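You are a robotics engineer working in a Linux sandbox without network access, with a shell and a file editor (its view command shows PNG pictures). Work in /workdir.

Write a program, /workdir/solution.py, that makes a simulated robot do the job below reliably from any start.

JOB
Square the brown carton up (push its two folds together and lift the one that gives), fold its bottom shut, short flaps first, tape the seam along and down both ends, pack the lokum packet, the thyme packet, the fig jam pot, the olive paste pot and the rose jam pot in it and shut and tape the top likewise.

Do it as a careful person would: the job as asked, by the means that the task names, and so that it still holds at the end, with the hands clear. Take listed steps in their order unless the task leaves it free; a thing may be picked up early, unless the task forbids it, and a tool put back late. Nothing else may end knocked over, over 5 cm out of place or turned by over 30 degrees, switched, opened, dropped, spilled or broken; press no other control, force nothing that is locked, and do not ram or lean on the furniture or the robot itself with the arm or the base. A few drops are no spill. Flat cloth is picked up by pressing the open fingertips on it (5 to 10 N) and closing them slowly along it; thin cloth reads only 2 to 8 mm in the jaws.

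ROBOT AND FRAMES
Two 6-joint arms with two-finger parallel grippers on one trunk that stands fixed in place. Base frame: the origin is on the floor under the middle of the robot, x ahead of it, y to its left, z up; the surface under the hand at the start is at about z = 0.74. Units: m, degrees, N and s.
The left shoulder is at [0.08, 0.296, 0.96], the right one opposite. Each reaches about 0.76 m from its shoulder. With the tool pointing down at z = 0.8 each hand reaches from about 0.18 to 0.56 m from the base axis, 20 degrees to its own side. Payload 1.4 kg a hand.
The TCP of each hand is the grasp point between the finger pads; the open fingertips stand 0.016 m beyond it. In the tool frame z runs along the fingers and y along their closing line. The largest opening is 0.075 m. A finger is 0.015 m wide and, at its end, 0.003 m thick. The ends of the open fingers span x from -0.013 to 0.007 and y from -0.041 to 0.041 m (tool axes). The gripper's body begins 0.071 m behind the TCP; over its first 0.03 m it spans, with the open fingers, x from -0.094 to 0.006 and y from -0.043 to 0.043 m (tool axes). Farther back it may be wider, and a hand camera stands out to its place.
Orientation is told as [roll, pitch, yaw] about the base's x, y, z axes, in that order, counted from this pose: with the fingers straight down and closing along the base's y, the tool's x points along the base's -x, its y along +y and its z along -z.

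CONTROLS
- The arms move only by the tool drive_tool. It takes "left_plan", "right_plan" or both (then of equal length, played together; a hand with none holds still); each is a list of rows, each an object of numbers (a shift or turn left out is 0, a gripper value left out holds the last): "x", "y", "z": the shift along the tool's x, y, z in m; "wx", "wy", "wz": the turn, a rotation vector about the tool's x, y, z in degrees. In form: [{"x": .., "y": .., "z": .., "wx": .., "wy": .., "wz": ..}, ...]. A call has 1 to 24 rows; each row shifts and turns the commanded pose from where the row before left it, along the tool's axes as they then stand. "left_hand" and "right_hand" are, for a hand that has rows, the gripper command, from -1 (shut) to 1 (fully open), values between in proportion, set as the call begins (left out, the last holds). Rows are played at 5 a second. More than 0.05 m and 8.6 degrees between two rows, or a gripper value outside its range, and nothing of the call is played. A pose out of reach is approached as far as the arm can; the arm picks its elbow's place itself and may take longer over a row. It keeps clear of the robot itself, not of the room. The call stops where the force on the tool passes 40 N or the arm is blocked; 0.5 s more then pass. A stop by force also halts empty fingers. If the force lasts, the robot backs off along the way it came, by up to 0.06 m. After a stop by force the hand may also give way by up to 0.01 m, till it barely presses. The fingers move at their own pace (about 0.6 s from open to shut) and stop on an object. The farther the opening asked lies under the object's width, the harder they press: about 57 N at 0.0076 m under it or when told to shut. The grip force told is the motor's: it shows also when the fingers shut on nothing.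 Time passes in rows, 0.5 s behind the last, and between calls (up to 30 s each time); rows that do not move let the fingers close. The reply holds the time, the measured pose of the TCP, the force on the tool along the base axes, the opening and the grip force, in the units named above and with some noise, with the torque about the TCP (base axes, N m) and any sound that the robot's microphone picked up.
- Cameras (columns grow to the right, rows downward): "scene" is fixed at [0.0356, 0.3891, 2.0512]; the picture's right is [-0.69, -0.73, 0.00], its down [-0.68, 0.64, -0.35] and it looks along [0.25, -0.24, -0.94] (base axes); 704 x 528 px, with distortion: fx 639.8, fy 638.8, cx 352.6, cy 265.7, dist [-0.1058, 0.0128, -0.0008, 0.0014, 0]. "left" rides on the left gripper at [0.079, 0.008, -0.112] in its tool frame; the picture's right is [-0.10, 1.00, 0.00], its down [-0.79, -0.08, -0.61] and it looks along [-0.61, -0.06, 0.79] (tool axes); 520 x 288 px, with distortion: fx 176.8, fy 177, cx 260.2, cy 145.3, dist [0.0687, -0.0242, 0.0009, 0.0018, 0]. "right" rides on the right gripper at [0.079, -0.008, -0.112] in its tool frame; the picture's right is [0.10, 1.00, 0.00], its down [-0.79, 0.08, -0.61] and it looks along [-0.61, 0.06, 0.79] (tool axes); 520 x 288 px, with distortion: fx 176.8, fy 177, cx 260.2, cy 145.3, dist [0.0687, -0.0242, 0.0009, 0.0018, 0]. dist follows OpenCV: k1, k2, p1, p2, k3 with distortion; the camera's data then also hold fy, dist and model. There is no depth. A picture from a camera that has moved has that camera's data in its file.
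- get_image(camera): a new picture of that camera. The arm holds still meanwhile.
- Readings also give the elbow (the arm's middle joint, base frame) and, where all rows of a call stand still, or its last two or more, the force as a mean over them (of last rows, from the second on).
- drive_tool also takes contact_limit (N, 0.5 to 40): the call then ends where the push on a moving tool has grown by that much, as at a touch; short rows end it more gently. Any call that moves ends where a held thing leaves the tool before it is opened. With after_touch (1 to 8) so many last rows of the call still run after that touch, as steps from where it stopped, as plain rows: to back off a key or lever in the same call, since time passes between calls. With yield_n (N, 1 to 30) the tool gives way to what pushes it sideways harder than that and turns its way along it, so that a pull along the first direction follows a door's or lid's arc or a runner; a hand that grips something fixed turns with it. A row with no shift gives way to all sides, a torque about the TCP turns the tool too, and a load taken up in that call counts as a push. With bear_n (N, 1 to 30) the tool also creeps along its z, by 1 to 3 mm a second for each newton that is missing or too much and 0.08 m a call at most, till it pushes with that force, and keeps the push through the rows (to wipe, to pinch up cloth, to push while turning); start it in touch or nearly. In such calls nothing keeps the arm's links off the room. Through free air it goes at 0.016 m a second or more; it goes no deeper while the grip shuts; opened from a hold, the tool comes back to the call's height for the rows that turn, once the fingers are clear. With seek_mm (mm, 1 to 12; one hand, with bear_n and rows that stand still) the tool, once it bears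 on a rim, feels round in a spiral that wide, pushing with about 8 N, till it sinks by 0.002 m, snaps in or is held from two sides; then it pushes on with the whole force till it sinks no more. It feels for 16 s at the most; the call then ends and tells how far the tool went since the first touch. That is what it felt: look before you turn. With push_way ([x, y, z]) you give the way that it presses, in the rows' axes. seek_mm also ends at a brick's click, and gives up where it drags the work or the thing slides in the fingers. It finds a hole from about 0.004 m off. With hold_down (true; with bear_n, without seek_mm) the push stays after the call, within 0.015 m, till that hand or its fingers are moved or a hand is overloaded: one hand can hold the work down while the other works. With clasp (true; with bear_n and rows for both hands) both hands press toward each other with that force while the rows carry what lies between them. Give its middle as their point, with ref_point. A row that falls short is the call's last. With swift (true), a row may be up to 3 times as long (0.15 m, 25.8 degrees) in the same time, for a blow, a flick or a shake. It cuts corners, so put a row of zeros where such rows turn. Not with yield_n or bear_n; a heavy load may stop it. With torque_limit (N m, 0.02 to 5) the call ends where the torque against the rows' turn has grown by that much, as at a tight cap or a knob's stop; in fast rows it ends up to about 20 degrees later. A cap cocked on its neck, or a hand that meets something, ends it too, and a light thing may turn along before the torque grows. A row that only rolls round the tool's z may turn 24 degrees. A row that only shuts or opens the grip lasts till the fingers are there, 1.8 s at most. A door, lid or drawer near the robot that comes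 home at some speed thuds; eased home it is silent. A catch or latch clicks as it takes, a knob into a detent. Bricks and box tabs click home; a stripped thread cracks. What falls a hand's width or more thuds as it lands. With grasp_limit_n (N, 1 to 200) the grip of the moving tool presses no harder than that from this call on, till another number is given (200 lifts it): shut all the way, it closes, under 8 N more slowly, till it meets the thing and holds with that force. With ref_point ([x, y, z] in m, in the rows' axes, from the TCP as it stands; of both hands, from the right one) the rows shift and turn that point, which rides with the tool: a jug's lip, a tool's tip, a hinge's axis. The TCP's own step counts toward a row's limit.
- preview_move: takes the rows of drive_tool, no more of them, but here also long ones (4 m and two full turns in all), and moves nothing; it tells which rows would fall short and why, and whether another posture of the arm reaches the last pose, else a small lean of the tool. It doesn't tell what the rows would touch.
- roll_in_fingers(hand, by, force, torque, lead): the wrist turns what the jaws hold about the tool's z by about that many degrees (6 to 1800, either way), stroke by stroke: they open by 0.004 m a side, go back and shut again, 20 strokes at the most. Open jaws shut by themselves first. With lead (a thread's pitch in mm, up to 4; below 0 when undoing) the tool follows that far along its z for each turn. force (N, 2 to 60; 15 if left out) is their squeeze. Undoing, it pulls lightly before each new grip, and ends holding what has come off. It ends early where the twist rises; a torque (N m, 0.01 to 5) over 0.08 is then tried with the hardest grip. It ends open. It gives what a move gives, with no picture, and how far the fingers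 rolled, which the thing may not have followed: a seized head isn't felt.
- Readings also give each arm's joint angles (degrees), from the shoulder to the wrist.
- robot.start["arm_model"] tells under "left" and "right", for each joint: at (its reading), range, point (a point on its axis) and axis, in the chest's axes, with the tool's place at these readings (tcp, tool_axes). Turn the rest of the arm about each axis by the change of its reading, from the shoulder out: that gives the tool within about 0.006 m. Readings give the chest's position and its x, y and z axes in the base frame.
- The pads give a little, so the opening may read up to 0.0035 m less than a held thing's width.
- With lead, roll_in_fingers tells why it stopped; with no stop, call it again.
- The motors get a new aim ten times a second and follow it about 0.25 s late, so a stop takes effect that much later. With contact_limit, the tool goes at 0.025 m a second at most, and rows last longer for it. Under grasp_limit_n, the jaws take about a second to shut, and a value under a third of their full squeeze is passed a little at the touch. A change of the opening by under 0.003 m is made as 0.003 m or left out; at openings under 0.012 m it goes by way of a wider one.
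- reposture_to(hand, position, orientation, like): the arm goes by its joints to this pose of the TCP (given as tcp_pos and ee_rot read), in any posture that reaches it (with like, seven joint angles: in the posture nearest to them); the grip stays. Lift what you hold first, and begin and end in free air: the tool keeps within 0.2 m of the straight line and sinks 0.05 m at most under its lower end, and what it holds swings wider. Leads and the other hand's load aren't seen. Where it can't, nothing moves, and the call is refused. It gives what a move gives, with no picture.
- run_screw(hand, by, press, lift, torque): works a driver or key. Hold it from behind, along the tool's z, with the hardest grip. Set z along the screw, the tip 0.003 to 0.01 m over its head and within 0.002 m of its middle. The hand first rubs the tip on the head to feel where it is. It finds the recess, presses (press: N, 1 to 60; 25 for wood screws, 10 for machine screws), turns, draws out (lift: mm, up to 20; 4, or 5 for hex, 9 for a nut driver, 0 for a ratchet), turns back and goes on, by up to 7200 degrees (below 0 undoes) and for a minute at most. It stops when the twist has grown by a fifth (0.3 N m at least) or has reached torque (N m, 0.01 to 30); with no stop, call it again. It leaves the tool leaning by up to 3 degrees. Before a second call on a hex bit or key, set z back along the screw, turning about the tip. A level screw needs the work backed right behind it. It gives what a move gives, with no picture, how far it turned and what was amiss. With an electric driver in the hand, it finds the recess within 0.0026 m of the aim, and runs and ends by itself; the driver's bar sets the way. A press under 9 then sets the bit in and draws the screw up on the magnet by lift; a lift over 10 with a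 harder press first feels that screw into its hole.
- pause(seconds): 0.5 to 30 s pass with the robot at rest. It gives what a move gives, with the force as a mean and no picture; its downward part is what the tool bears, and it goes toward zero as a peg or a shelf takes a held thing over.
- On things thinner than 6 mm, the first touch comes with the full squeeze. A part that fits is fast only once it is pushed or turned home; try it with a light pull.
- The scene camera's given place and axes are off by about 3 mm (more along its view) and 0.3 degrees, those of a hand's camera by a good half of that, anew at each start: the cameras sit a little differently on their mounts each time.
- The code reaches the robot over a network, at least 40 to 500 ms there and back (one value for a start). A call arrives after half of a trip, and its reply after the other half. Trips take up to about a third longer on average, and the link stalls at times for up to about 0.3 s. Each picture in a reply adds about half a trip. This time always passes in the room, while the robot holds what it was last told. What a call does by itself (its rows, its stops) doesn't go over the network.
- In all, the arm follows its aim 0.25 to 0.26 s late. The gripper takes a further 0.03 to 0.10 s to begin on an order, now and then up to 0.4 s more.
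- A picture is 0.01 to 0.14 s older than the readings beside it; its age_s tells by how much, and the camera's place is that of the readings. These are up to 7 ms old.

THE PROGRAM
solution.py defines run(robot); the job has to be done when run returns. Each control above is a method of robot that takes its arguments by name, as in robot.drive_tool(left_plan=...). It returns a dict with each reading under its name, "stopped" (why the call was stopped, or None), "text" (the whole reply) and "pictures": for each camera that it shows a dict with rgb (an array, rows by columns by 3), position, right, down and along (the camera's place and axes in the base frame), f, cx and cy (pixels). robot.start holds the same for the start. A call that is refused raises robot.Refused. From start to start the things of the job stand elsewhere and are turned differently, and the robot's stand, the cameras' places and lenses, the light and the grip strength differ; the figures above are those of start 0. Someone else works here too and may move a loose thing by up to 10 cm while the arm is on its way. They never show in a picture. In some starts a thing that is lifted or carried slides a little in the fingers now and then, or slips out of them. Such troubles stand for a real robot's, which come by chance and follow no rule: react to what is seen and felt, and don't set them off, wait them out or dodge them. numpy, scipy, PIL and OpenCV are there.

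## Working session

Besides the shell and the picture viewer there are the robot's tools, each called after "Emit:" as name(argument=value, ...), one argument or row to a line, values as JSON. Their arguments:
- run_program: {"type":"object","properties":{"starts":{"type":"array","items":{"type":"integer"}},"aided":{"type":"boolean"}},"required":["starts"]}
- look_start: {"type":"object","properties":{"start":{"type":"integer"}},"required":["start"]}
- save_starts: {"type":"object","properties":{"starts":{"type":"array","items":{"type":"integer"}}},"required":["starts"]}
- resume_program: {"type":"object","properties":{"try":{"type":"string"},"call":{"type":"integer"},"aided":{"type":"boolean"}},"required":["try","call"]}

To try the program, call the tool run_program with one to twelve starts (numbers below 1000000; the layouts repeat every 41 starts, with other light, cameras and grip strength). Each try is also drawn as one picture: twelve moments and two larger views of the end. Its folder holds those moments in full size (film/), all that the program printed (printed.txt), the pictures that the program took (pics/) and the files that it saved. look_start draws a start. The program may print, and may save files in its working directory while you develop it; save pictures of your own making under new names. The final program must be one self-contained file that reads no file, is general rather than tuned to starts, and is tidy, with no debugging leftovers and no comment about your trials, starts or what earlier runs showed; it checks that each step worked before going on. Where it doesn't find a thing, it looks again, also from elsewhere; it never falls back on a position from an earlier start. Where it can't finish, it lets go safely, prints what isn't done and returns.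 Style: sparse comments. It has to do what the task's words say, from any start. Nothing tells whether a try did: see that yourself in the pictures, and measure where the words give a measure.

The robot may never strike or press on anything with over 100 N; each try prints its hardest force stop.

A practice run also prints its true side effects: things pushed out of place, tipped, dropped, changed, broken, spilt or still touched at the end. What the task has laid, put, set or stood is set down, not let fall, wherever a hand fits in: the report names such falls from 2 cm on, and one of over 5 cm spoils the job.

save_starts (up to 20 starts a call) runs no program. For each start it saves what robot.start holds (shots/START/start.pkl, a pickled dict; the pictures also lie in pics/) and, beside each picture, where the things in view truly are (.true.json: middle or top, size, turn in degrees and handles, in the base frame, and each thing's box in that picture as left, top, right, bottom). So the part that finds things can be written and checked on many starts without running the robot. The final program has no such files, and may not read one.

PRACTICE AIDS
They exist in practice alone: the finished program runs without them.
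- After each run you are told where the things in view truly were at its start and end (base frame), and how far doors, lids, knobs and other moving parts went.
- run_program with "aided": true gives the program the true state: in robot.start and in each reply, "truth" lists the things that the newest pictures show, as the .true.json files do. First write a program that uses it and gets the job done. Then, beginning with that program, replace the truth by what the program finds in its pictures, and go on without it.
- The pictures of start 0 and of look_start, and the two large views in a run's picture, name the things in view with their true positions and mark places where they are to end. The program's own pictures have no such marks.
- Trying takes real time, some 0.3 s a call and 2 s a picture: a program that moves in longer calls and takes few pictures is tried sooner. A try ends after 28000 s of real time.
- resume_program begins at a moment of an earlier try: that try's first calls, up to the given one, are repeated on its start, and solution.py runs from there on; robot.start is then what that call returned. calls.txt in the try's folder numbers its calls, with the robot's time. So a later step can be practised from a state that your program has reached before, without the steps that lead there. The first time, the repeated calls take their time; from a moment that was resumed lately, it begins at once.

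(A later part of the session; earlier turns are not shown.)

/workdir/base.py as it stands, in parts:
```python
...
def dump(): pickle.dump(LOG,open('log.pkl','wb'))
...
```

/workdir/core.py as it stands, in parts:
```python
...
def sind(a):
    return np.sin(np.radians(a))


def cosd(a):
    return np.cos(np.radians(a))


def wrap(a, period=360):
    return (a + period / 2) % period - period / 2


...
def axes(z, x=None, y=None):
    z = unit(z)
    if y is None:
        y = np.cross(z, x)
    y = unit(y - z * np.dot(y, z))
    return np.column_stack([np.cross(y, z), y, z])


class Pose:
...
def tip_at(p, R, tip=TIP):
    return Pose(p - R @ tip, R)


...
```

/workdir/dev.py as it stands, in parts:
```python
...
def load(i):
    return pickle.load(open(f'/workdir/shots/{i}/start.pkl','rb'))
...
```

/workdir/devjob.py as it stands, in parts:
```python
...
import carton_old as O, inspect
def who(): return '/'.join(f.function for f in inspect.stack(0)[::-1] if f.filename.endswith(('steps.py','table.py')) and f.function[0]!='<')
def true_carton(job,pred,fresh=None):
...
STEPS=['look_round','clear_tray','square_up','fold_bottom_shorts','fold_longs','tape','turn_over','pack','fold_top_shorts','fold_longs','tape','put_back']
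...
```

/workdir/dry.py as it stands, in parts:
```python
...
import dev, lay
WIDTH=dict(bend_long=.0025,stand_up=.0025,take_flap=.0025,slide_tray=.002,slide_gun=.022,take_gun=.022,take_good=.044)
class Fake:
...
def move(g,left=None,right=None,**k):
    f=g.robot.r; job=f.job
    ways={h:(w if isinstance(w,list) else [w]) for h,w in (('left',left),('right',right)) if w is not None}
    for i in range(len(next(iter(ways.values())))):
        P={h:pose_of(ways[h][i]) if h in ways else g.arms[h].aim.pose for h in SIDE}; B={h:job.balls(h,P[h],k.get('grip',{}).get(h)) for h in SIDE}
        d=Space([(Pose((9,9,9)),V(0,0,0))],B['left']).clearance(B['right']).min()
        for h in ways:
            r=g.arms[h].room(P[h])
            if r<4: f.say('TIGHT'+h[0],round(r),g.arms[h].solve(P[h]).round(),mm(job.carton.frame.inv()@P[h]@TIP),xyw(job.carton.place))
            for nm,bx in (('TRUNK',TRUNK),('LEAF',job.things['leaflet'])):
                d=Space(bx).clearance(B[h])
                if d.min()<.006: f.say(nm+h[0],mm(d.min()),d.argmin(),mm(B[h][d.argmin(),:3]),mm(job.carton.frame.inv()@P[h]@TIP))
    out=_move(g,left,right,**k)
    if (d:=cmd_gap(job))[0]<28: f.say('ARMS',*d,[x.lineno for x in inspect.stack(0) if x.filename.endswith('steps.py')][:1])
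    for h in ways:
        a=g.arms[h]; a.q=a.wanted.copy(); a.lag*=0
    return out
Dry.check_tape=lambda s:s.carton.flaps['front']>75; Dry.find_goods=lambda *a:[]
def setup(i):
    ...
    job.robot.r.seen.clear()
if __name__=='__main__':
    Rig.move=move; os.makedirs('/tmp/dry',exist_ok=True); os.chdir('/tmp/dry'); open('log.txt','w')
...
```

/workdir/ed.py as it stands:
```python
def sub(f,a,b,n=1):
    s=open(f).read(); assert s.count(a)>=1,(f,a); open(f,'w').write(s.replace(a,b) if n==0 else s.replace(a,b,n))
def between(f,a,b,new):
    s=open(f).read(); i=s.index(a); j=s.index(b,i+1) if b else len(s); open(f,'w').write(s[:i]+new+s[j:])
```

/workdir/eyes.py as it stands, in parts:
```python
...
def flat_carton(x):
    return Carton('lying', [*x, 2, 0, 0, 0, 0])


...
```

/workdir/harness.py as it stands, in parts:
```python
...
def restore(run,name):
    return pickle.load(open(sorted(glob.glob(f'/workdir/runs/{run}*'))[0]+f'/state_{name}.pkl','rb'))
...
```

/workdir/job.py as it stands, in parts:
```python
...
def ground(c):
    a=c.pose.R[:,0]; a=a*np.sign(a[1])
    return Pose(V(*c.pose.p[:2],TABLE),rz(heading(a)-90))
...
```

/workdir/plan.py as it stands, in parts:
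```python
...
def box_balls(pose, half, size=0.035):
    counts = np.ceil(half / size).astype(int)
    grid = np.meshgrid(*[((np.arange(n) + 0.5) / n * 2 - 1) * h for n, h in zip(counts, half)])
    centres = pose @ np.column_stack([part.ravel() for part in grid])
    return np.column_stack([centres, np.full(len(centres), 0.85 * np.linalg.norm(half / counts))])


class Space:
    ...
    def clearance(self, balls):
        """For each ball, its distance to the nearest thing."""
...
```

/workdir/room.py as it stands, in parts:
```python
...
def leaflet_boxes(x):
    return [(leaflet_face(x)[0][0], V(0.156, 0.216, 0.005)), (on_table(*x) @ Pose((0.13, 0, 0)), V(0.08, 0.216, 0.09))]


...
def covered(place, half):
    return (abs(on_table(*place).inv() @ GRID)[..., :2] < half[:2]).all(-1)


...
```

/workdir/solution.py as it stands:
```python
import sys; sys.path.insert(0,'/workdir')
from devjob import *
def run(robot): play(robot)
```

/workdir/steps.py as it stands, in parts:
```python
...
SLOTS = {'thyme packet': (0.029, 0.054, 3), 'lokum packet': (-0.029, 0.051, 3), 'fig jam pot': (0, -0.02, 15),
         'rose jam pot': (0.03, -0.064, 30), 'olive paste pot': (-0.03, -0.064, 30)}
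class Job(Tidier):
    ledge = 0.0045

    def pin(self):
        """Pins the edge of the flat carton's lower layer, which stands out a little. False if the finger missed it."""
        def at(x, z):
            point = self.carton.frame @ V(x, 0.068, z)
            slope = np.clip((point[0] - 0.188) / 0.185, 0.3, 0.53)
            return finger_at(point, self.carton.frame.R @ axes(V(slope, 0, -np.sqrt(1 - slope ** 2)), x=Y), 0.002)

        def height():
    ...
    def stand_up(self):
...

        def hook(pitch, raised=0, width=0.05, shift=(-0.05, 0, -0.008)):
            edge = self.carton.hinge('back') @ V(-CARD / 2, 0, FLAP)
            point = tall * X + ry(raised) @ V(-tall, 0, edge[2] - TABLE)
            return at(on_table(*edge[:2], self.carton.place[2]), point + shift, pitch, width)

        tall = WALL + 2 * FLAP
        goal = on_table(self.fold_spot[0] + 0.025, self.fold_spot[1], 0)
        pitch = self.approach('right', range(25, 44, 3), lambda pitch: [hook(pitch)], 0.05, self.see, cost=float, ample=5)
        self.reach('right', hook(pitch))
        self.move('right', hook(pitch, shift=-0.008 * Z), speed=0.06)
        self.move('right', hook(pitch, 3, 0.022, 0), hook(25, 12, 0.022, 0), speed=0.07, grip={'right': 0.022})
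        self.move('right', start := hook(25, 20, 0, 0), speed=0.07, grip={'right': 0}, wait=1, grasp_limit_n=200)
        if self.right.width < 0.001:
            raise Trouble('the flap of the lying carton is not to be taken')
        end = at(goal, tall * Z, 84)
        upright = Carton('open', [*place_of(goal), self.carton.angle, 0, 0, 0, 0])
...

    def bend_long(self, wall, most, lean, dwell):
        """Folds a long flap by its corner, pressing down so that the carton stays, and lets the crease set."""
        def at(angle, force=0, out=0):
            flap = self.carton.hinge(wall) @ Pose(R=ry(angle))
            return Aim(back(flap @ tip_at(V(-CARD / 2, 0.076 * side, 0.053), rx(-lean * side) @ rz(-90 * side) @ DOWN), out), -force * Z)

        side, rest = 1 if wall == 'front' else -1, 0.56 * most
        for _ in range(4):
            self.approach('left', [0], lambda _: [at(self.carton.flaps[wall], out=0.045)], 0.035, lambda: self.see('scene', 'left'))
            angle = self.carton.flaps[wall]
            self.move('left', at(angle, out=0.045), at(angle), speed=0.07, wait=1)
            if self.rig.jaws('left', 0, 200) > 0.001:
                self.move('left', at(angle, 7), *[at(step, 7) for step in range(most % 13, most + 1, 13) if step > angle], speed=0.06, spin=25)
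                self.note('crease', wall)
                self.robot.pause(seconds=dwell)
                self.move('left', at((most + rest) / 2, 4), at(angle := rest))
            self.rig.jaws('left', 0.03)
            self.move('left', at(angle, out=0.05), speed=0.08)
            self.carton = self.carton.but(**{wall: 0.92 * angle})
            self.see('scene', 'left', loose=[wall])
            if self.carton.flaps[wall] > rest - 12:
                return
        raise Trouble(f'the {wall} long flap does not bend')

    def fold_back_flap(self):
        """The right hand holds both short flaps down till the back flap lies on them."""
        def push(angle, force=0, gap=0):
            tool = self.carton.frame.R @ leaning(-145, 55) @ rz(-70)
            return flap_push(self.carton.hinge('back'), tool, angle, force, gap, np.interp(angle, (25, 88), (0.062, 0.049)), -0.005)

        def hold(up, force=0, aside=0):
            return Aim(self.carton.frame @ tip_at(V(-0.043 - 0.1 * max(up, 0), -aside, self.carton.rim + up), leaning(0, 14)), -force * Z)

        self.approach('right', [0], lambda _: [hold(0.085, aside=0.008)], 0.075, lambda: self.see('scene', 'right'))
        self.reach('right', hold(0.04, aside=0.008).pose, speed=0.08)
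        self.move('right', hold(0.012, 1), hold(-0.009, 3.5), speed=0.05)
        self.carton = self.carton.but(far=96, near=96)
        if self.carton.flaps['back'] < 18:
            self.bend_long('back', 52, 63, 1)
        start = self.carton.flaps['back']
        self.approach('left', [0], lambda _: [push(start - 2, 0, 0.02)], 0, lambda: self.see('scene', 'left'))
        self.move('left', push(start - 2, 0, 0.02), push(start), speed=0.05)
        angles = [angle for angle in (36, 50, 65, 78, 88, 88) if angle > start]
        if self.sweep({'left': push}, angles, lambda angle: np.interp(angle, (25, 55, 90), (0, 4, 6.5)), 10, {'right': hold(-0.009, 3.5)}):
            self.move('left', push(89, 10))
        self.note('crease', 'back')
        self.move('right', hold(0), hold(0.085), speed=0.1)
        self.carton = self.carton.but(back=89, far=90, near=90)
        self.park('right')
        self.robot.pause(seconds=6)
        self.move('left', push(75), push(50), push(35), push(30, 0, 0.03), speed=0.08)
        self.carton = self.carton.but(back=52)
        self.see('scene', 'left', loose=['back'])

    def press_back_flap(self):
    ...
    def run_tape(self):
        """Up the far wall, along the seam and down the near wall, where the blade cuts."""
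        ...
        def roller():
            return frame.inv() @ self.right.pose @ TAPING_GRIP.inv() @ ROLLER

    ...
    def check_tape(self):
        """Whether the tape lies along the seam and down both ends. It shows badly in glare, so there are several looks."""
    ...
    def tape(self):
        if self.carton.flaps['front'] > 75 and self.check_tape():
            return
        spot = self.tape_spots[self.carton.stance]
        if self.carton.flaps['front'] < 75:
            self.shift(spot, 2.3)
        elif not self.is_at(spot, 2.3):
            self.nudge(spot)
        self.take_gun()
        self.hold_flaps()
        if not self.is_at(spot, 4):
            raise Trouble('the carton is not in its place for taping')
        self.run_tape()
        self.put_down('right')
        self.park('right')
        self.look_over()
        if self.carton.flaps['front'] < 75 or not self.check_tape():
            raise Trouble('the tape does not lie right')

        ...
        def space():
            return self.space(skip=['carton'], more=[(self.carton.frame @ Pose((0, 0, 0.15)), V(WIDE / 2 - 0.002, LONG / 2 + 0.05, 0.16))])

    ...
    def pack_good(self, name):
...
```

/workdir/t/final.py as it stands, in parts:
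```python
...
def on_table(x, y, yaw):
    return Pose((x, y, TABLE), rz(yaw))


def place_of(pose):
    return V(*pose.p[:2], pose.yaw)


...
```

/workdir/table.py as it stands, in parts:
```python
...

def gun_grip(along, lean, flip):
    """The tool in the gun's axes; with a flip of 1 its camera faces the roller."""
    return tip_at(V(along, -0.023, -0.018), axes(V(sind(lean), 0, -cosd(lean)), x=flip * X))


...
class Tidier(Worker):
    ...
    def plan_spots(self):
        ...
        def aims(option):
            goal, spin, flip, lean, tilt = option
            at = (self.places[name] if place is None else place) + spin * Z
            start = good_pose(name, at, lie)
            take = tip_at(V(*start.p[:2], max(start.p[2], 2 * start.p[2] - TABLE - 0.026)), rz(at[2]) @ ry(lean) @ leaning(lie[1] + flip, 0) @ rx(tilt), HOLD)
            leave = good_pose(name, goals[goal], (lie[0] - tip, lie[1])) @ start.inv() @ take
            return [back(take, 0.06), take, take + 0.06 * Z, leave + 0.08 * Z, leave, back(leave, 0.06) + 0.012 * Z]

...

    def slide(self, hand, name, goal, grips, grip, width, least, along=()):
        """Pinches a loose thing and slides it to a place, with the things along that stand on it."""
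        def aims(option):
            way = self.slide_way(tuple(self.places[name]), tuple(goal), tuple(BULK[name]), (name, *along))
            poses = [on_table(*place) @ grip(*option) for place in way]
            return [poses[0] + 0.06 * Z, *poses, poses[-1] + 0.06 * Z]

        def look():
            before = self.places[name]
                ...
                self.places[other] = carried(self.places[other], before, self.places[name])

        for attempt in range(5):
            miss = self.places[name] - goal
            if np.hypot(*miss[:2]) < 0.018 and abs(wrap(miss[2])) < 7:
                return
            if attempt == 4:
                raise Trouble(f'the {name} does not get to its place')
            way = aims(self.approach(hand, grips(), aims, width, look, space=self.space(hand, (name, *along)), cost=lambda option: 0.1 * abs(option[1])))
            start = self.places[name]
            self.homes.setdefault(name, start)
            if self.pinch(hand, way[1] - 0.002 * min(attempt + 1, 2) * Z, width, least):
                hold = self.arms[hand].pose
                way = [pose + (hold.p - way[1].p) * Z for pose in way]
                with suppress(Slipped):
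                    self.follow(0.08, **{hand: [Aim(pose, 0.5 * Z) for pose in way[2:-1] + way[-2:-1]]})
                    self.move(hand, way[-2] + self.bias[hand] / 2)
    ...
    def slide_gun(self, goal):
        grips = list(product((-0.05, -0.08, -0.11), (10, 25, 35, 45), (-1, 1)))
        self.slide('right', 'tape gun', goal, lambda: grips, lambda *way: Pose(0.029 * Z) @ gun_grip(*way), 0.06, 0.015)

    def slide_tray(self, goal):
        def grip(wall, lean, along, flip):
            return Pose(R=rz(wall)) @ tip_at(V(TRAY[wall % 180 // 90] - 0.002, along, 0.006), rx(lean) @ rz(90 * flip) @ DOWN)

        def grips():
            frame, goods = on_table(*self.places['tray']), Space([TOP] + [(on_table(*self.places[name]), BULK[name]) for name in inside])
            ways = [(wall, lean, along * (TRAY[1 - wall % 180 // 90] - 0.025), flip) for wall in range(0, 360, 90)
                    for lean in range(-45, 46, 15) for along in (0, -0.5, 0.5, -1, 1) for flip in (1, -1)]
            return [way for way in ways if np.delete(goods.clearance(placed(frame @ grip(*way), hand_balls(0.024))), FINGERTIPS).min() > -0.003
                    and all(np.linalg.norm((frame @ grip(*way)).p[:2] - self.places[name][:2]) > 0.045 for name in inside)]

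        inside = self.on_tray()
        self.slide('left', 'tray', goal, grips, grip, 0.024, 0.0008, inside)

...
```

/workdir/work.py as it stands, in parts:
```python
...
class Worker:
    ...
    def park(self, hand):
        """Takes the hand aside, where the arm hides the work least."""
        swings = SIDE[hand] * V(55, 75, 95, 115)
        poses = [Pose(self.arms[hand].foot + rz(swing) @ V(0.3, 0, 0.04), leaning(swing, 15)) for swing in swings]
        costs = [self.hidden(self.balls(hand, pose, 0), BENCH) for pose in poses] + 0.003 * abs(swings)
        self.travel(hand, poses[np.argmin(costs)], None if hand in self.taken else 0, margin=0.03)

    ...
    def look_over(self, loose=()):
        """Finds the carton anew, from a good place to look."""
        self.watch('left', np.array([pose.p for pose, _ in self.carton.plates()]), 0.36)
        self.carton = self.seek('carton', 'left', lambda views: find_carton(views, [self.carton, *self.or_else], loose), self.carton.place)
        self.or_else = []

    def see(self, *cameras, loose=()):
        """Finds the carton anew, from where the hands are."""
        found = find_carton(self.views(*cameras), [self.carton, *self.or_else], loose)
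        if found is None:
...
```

View /workdir/v/a.png

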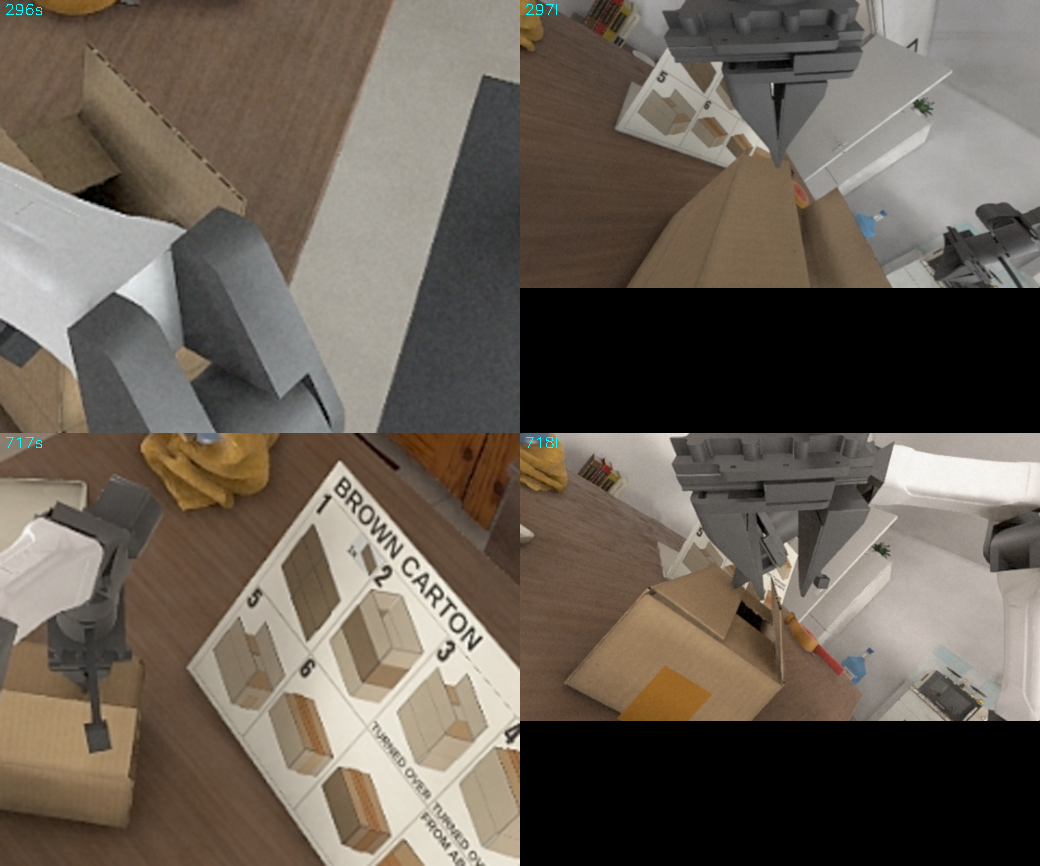

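```bash
cd /workdir; cp steps.py old/steps_083.py; cp table.py old/table_083.py; cat > t/e1.py <<'E'
import sys; sys.path.insert(0,'/workdir')
from ed import *
sub('steps.py',"""            self.carton = self.carton.but(**{wall: 0.92 * angle})
            self.see('scene', 'left', loose=[wall])
""","""            self.check_flap(wall, 0.92 * angle)
""")
sub('steps.py',"""        self.carton = self.carton.but(back=52)
        self.see('scene', 'left', loose=['back'])
""","""        self.check_flap('back', 52)
""")
sub('steps.py',"""    def bend_long(self""",'''    def check_flap(self, wall, angle):
        """Sees how a long flap has settled; if not near this angle, once more from elsewhere."""
        self.carton = expected = self.carton.but(**{wall: angle})
        with suppress(Trouble):
            self.see('scene', 'left', loose=[wall])
        if self.carton is expected or abs(self.carton.flaps[wall] - angle) > 12:
            self.carton = expected
            self.look_over([wall])

    def bend_long(self''')
sub('steps.py',"""        if self.carton.flaps['front'] > 75 and self.check_tape():
            return
        spot = self.tape_spots[self.carton.stance]
        if self.carton.flaps['front'] < 75:
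""","""        shut = self.carton.stance in self.begun and self.carton.flaps['front'] > 75
        if shut and self.check_tape():
            return
        spot = self.tape_spots[self.carton.stance]
        if not shut:
""")
sub('steps.py',"""        self.run_tape()
""","""        self.begun += (self.carton.stance,)
        self.run_tape()
""")
sub('steps.py',"    ledge = 0.0045\n","    ledge, begun = 0.0045, ()\n")
sub('table.py','''def gun_grip(along, lean, flip):
    """The tool in the gun's axes; with a flip of 1 its camera faces the roller."""
    return tip_at(V(along, -0.023, -0.018), axes(V(sind(lean), 0, -cosd(lean)), x=flip * X))
''','''def gun_grip(along, lean, flip, tilt=0):
    """The tool in the gun's axes; with a flip of 1 its camera faces the roller."""
    return tip_at(V(along, -0.023, -0.018), rx(tilt) @ axes(V(sind(lean), 0, -cosd(lean)), x=flip * X))
''')
sub('table.py',"""    def slide(self, hand, name, goal, grips, grip, width, least, along=()):""","""    def slide(self, hand, name, goal, grips, grip, cost, width, least, along=()):""")
sub('table.py',"space=self.space(hand, (name, *along)), cost=lambda option: 0.1 * abs(option[1])))","space=self.space(hand, (name, *along)), cost=cost))")
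sub('table.py',"""        grips = list(product((-0.05, -0.08, -0.11), (10, 25, 35, 45), (-1, 1)))
        self.slide('right', 'tape gun', goal, lambda: grips, lambda *way: Pose(0.029 * Z) @ gun_grip(*way), 0.06, 0.015)
""","""        grips = list(product((-0.05, -0.08, -0.11), (10, 25, 35, 45), (-1, 1), (0, -10, -20, -30)))
        self.slide('right', 'tape gun', goal, lambda: grips, lambda *way: Pose(0.029 * Z) @ gun_grip(*way),
                   lambda way: 0.1 * way[1] - 0.7 * way[3], 0.06, 0.015)
""")
sub('table.py',"self.slide('left', 'tray', goal, grips, grip, 0.024, 0.0008, inside)","self.slide('left', 'tray', goal, grips, grip, lambda way: 0.1 * abs(way[1]), 0.024, 0.0008, inside)")
E
python t/e1.py; sed -i 's/slide_tray=.002,/slide_tray=.0025,/' dry.py
python - <<'E'
import sys; sys.path.insert(0,'/workdir'); sys.path.insert(0,'/workdir/t')
from harness import *
R=[]
import lay
seen={}
for d in sorted(glob.glob('runs/07[5-9]*')+glob.glob('runs/08*')):
    if not os.path.exists(d+'/state_0.pkl'): continue
    j=restore(d[5:],'0')[0]; k=int(d.split('start')[1])%41; seen[k]=d[5:]
    lf=place_of(j.things['leaflet'][1][0]@Pose((-.13,0,0)))
    g=j.ground>0; ys=GRID[0,:,1][g[(GRID[:,0,0]>j.front+.03)&(GRID[:,0,0]<j.front+.12)].mean(0)>.5]
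    seen[k]=(d[5:],j.front,lf,j.carton.place,j.places['tape gun'],j.places['tray'],ys.min(),ys.max())
print(sorted(seen))
A=np.array([[f,*lf,*(c-V(f,lf[1],0)),*(g-V(f,lf[1],0)),*(t-V(f,lf[1],0)),lf[0]-f,y0-lf[1],y1-lf[1]] for _,f,lf,c,g,t,y0,y1 in seen.values()])
A[:,6]=wrap(A[:,6])
print('front | leaflet | carton | gun | tray (from front, leaflet y) | lf-f, ymin, ymax')
print(np.percentile(A,[0,10,50,90,100],axis=0).round(2))
pickle.dump({k:v[0] for k,v in seen.items()},open('t/states.pkl','wb'))
E
```

```text
[0, 2, 3, 5, 6, 8, 9, 10, 11, 12, 13, 14, 15, 16, 17, 18, 19, 20, 21, 22, 23, 24, 25, 26, 27, 28, 29, 30, 31, 32, 33, 35, 36]
front | leaflet | carton | gun | tray (from front, leaflet y) | lf-f, ymin, ymax
[[   0.13    0.52   -0.31  -18.38    0.16   -0.14 -129.07    0.23   -0.41  -12.88    0.22    0.28   -0.19    0.37   -0.8     0.43]
 [   0.17    0.57   -0.29   -6.87    0.17   -0.09  -29.07    0.24   -0.4    -6.3     0.22    0.31   18.62    0.38   -0.67    0.53]
 [   0.26    0.67   -0.21    0.6     0.21   -0.05  -12.19    0.27   -0.35    6.75    0.32    0.41   67.88    0.41   -0.62    0.58]
 [   0.31    0.74   -0.09    7.97    0.24    0.01   11.36    0.29   -0.31   19.5     0.36    0.44  163.22    0.45   -0.57    0.62]
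 [   0.32    0.76   -0.03   17.42    0.27    0.05   29.51    0.31   -0.29   27.25    0.38    0.48  176.72    0.46   -0.53    0.65]]
```

```bash
cd /workdir; cat > t/fz.py <<'E'
import sys; sys.path.insert(0,'/workdir')
from dry import *
import multiprocessing as mp, io, contextlib
ST=pickle.load(open('/workdir/t/states.pkl','rb'))
REL=lay.REL
def make(seed):
    rng=np.random.default_rng(seed); U=rng.uniform
    job=setup(ST[rng.choice(list(ST))])
    while True:
        f=U(.13,.33); ly=U(-.32,-.03); lf=V(f+U(.37,.46),ly,np.clip(rng.normal(0,7),-19,19))
        c=V(f+U(.16,.27),ly+U(-.12,.05),U(-35,30)); g=V(f+U(.23,.31),ly-U(.29,.41),U(-15,30)); t=V(f+U(.22,.38),ly+U(.28,.48),U(0,360))
        if not (.43<g[0]<.63 and g[1]>-.69 and t[0]<.72 and t[1]>.08): continue
        bx=[(on_table(*c),V(.12,.17,.01)),(on_table(*g),BULK['tape gun']),(on_table(*t),BULK['tray']),leaflet_boxes(lf)[1]]
        out=lambda b:box_balls(b[0]+.005*Z,V(*b[1][:2],.001),.012)
        if all(Space([bx[i]]).clearance(out(bx[j])).min()>-.005 for i in range(4) for j in range(i)): break
    job.front=f; job.things={'table':[TOP],'leaflet':leaflet_boxes(lf)}; job.rear=lf[0]+(lf[1]+.08)*np.tan(np.radians(lf[2]))
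    job.carton=flat_carton(c); job.places={'tape gun':g,'tray':t,**{k:place_of(on_table(*t)@Pose((*r,0))) for k,r in REL.items()}}; job.homes={}
    job.ground=np.float32((GRID[...,0]>f)&(GRID[...,0]<f+.7)&(GRID[...,1]<ly+U(.55,.63))&(GRID[...,1]>ly-.62))*2-1
    for place, half in [(c, V(0.12, 0.17)), *((place, BULK[name]) for name, place in job.places.items())]: job.ground[covered(place, half + 0.012)] = 1
    job.plan_spots(); return job,f'f{mm(f)} rear{mm(job.rear)} lf{xyw(lf)} c{xyw(c)} g{xyw(g)} t{xyw(t)}'
def one(seed):
    os.makedirs(f'/tmp/dry{os.getpid()}',exist_ok=True); os.chdir(f'/tmp/dry{os.getpid()}'); open('log.txt','w'); t=time.process_time(); out=io.StringIO(); bad=[]
    with contextlib.redirect_stdout(out):
        job,what=make(seed)
        try:
            for h in SIDE: job.park(h)
            for k in range(1,12):
                if k==7:
                    for n in SLOTS: job.pack_good(n)
                else: getattr(job,STEPS[k])()
        except Exception as e: bad=[STEPS[k],repr(e),'/'.join(f.name for f in traceback.extract_tb(e.__traceback__)[1:])]
    hits=[f'{k[0]}{v[0]}@{k[1].split("/")[-1]}' for k,v in job.robot.r.seen.items() if k[0][:4] in('LEAF','TRUN','TIGH') and v[0]<-3]
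    return seed,what,bad,hits,out.getvalue().strip().split('\n')[-1][:170] if bad else '',round(time.process_time()-t)
if __name__=='__main__':
    Rig.move=move; cv2.setNumThreads(1); seeds=eval(sys.argv[1]); n=0
    with mp.Pool(2) as P:
        for seed,what,bad,hits,last,t in P.imap(one,seeds):
            n+=bool(bad)
            if bad or hits: print(seed,what,*bad,*hits[:4],last,flush=True)
    print('failed',n,'of',len(seeds),'cpu',t)
E
time timeout 570 python t/fz.py 'range(6)'
```

```text
0 f276 rear731 lf(724 -269 -2.2) c(469 -317 -33.2) g(516 -640 14.1) t(594 88 359.0) tape AttributeError("'Fake' object has no attribute 'get_image'") tape/run_tape/check_hold/views/view/view/__getattr__ 
1 f191 rear577 lf(573 -188 -2.0) c(373 -264 13.8) g(443 -537 29.1) t(565 236 194.8) tape AttributeError("'Fake' object has no attribute 'get_image'") tape/run_tape/check_hold/views/view/view/__getattr__ 
2 f190 rear567 lf(568 -84 12.6) c(430 -172 -31.4) g(442 -453 10.3) t(434 283 240.9) tape AttributeError("'Fake' object has no attribute 'get_image'") tape/run_tape/check_hold/views/view/view/__getattr__ 
3 f177 rear600 lf(600 -88 -3.2) c(385 -126 -24.6) g(466 -391 2.6) t(480 278 211.2) tape AttributeError("'Fake' object has no attribute 'get_image'") tape/run_tape/check_hold/views/view/view/__getattr__ 
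4 f232 rear601 lf(610 -37 -11.5) c(434 -21 -23.7) g(532 -392 25.6) t(529 329 284.0) tape AttributeError("'Fake' object has no attribute 'get_image'") tape/run_tape/check_hold/views/view/view/__getattr__ 
5 f292 rear675 lf(687 -171 8.0) c(494 -221 -32.1) g(525 -580 14.4) t(549 196 350.7) tape AttributeError("'Fake' object has no attribute 'get_image'") tape/run_tape/check_hold/views/view/view/__getattr__ 
failed 6 of 6 cpu 5
real	0m14.991s
user	0m28.519s
sys	0m0.165s
```

```bash
cd /workdir; sed -i "s/^Dry.check_tape=lambda/Dry.check_hold=lambda s:None\nDry.check_tape=lambda/" dry.py; time timeout 570 python t/fz.py 'range(12)'
```

```text
0 f276 rear731 lf(724 -269 -2.2) c(469 -317 -33.2) g(516 -640 14.1) t(594 88 359.0) TRUNKr-31@run_tape 
1 f191 rear577 lf(573 -188 -2.0) c(373 -264 13.8) g(443 -537 29.1) t(565 236 194.8) TRUNKr-32@run_tape 
2 f190 rear567 lf(568 -84 12.6) c(430 -172 -31.4) g(442 -453 10.3) t(434 283 240.9) TRUNKr-32@run_tape 
3 f177 rear600 lf(600 -88 -3.2) c(385 -126 -24.6) g(466 -391 2.6) t(480 278 211.2) TRUNKr-31@run_tape 
4 f232 rear601 lf(610 -37 -11.5) c(434 -21 -23.7) g(532 -392 25.6) t(529 329 284.0) TRUNKr-31@run_tape 
5 f292 rear675 lf(687 -171 8.0) c(494 -221 -32.1) g(525 -580 14.4) t(549 196 350.7) TRUNKr-31@run_tape 
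6 f295 rear668 lf(670 -92 8.9) c(549 -139 5.8) g(535 -405 7.4) t(637 296 38.5) TRUNKr-31@run_tape 
7 f231 rear695 lf(691 -159 -3.2) c(459 -111 -21.0) g(474 -523 -13.0) t(457 223 167.8) TRUNKr-31@run_tape 
8 f327 rear811 lf(768 -228 -16.2) c(530 -273 -10.8) g(566 -575 -4.1) t(589 89 69.8) TRUNKr-31@run_tape 
9 f327 rear723 lf(725 -92 9.7) c(520 -87 -16.8) g(619 -501 29.4) t(688 370 255.0) TRUNKr-31@run_tape 
10 f172 rear555 lf(555 -80 -1.7) c(346 -83 19.7) g(436 -485 22.1) t(446 315 271.2) LEAFr-13@run_tape TRUNKr-32@run_tape 
11 f278 rear692 lf(708 -162 11.1) c(524 -124 -25.3) g(558 -469 4.9) t(624 297 273.3) TRUNKr-31@run_tape 
failed 0 of 12 cpu 8
real	0m51.417s
user	1m40.256s
sys	0m0.230s
```

```bash
cd /workdir; sed -i "s/and v\[0\]<-3\]/and v[0]<-3 and not (k[0]=='TRUNKr' and 'run_tape' in k[1])]/" t/fz.py; time timeout 575 python t/fz.py 'range(12,132)' | cut -c1-330
```

```text
20 f189 rear566 lf(567 -54 -1.6) c(391 -130 5.1) g(475 -428 19.8) t(437 376 88.6) LEAFr-4@run_tape 
37 f152 rear545 lf(541 -215 -1.8) c(400 -232 -20.8) g(433 -564 9.4) t(512 188 101.8) LEAFr-15@run_tape 
59 f168 rear559 lf(559 -232 0.2) c(353 -247 11.9) g(459 -574 -10.7) t(440 92 198.7) LEAFr-5@run_tape 
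66 f176 rear560 lf(559 -223 -0.4) c(388 -298 -19.0) g(457 -580 -10.8) t(502 244 240.2) LEAFr-5@run_tape 
120 f141 rear534 lf(570 -247 12.3) c(363 -275 -10.7) g(450 -615 -13.5) t(437 102 70.2) square_up Trouble('the right hand cannot get there') square_up/stand_up/approach choose 43 [(30, 12, 14)] [ 73.   3. 145.  11. 133. -27.]
122 f165 rear570 lf(554 -211 -7.1) c(381 -199 -30.1) g(468 -611 -13.6) t(487 196 50.9) LEAFr-14@run_tape 
123 f141 rear507 lf(527 -256 6.4) c(390 -219 -17.0) g(436 -653 8.1) t(400 189 77.0) square_up Trouble('the right hand cannot get there') square_up/stand_up/approach choose 43 [(30, -12, 5)] [ 79.   3. 145.  17. 135. -18.]
126 f166 rear575 lf(546 -236 -10.5) c(378 -235 -13.4) g(473 -634 26.7) t(433 142 158.8) LEAFr-19@run_tape 
failed 2 of 120 cpu 9
real	8m12.511s
user	16m10.902s
sys	0m1.411s
```

```bash
cd /workdir; cat > t/e1.py <<'E'
import sys; sys.path.insert(0,'/workdir')
from ed import *
between('work.py',"        space, best = space or self.space(skip=['carton']), (-np.inf, None, None)","    def travel",'''        space, best = space or self.space(skip=['carton']), (-np.inf, None)
        for option in sorted(options, key=cost):
            if ample - cost(option) <= best[0]:
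                break
            margin = self.margin(hand, aims(option), width, space)
            if margin >= 0 and min(margin, ample) - cost(option) > best[0]:
                best = min(margin, ample) - cost(option), option
        return best[1]

''')
E
python t/e1.py; grep -h 'front.*rear' runs/07[5-9]*/log.txt runs/08*/log.txt | awk '{print $5"/"$3}' | sort -n | uniq | head -8 | tr '\n' ' '; sed -n '/^def hand_balls/,/^class Space/p' plan.py; grep -n "^TRUNK" -A3 plan.py; python t/fz.py '[120,123]'
```

```text
520/130 521/134 522/130 544/166 556/166 559/170 572/174 582/170 def hand_balls(width):
    finger = FINGER + V(0, width / 2, 0, 0)
    return np.vstack([finger, finger * V(1, -1, 1, 1), PALM])


def placed(pose, balls):
    return np.column_stack([pose @ balls[:, :3], balls[:, 3]])


def arm_balls(arm, q, balls):
    pose, points, spins = chain(arm.hand, q)
    links = np.column_stack([LINKS @ points[1:5], np.full(len(LINKS), 0.043)])
    motor = np.append(points[4] + 0.055 * SIDE[arm.hand] * spins[4], 0.036)
    return placed(arm.base, np.vstack([placed(pose, balls), links, motor]))


def box_balls(pose, half, size=0.035):
    counts = np.ceil(half / size).astype(int)
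    grid = np.meshgrid(*[((np.arange(n) + 0.5) / n * 2 - 1) * h for n, h in zip(counts, half)])
    centres = pose @ np.column_stack([part.ravel() for part in grid])
    return np.column_stack([centres, np.full(len(centres), 0.85 * np.linalg.norm(half / counts))])


class Space:
5:TRUNK = [(Pose((0.04, 0, 0.875)), V(0.112, 0.42, 0.011)), (Pose((-0.04, 0, 1.2)), V(0.04, 0.04, 0.35))]
6-TOP = (Pose((0.7, 0, TABLE - 0.5)), V(0.56, 1, 0.5))
7-FINGER = np.array([[-0.003, 0.002, 0.009, 0.008], [-0.008, 0.004, -0.008, 0.014], [-0.014, 0.007, -0.028, 0.02],
8-                   [-0.008, 0.014, -0.058, 0.018], [-0.04, 0.013, -0.052, 0.02], [-0.072, 0.013, -0.064, 0.02]])
123 f141 rear507 lf(527 -256 6.4) c(390 -219 -17.0) g(436 -653 8.1) t(400 189 77.0) square_up Trouble('the right hand cannot get there') square_up/stand_up/approach choose 43 [(30, -12, 5)] [ 79.   3. 145.  17. 135. -18.]
failed 1 of 2 cpu 3
```

```bash
cd /workdir; sed -i 's/range(25, 44, 3), lambda pitch/range(25, 56, 3), lambda pitch/' steps.py; python t/fz.py '[123]'; grep -h 'opt stand_up' runs/07[5-9]*/log.txt runs/08*/log.txt | awk '{print $4}' | sort -n | uniq -c | tr '\n' ' '; grep -h 'opt stand' /tmp/dry*/log.txt | tail -1
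```

```text
123 f141 rear507 lf(527 -256 6.4) c(390 -219 -17.0) g(436 -653 8.1) t(400 189 77.0) square_up Trouble('the right hand cannot get there') square_up/stand_up/approach choose 55 [(34, -4, 5)] [ 73.   1. 141.  23. 122. -23.]
failed 1 of 1 cpu 4
     35 25       2 37 
```

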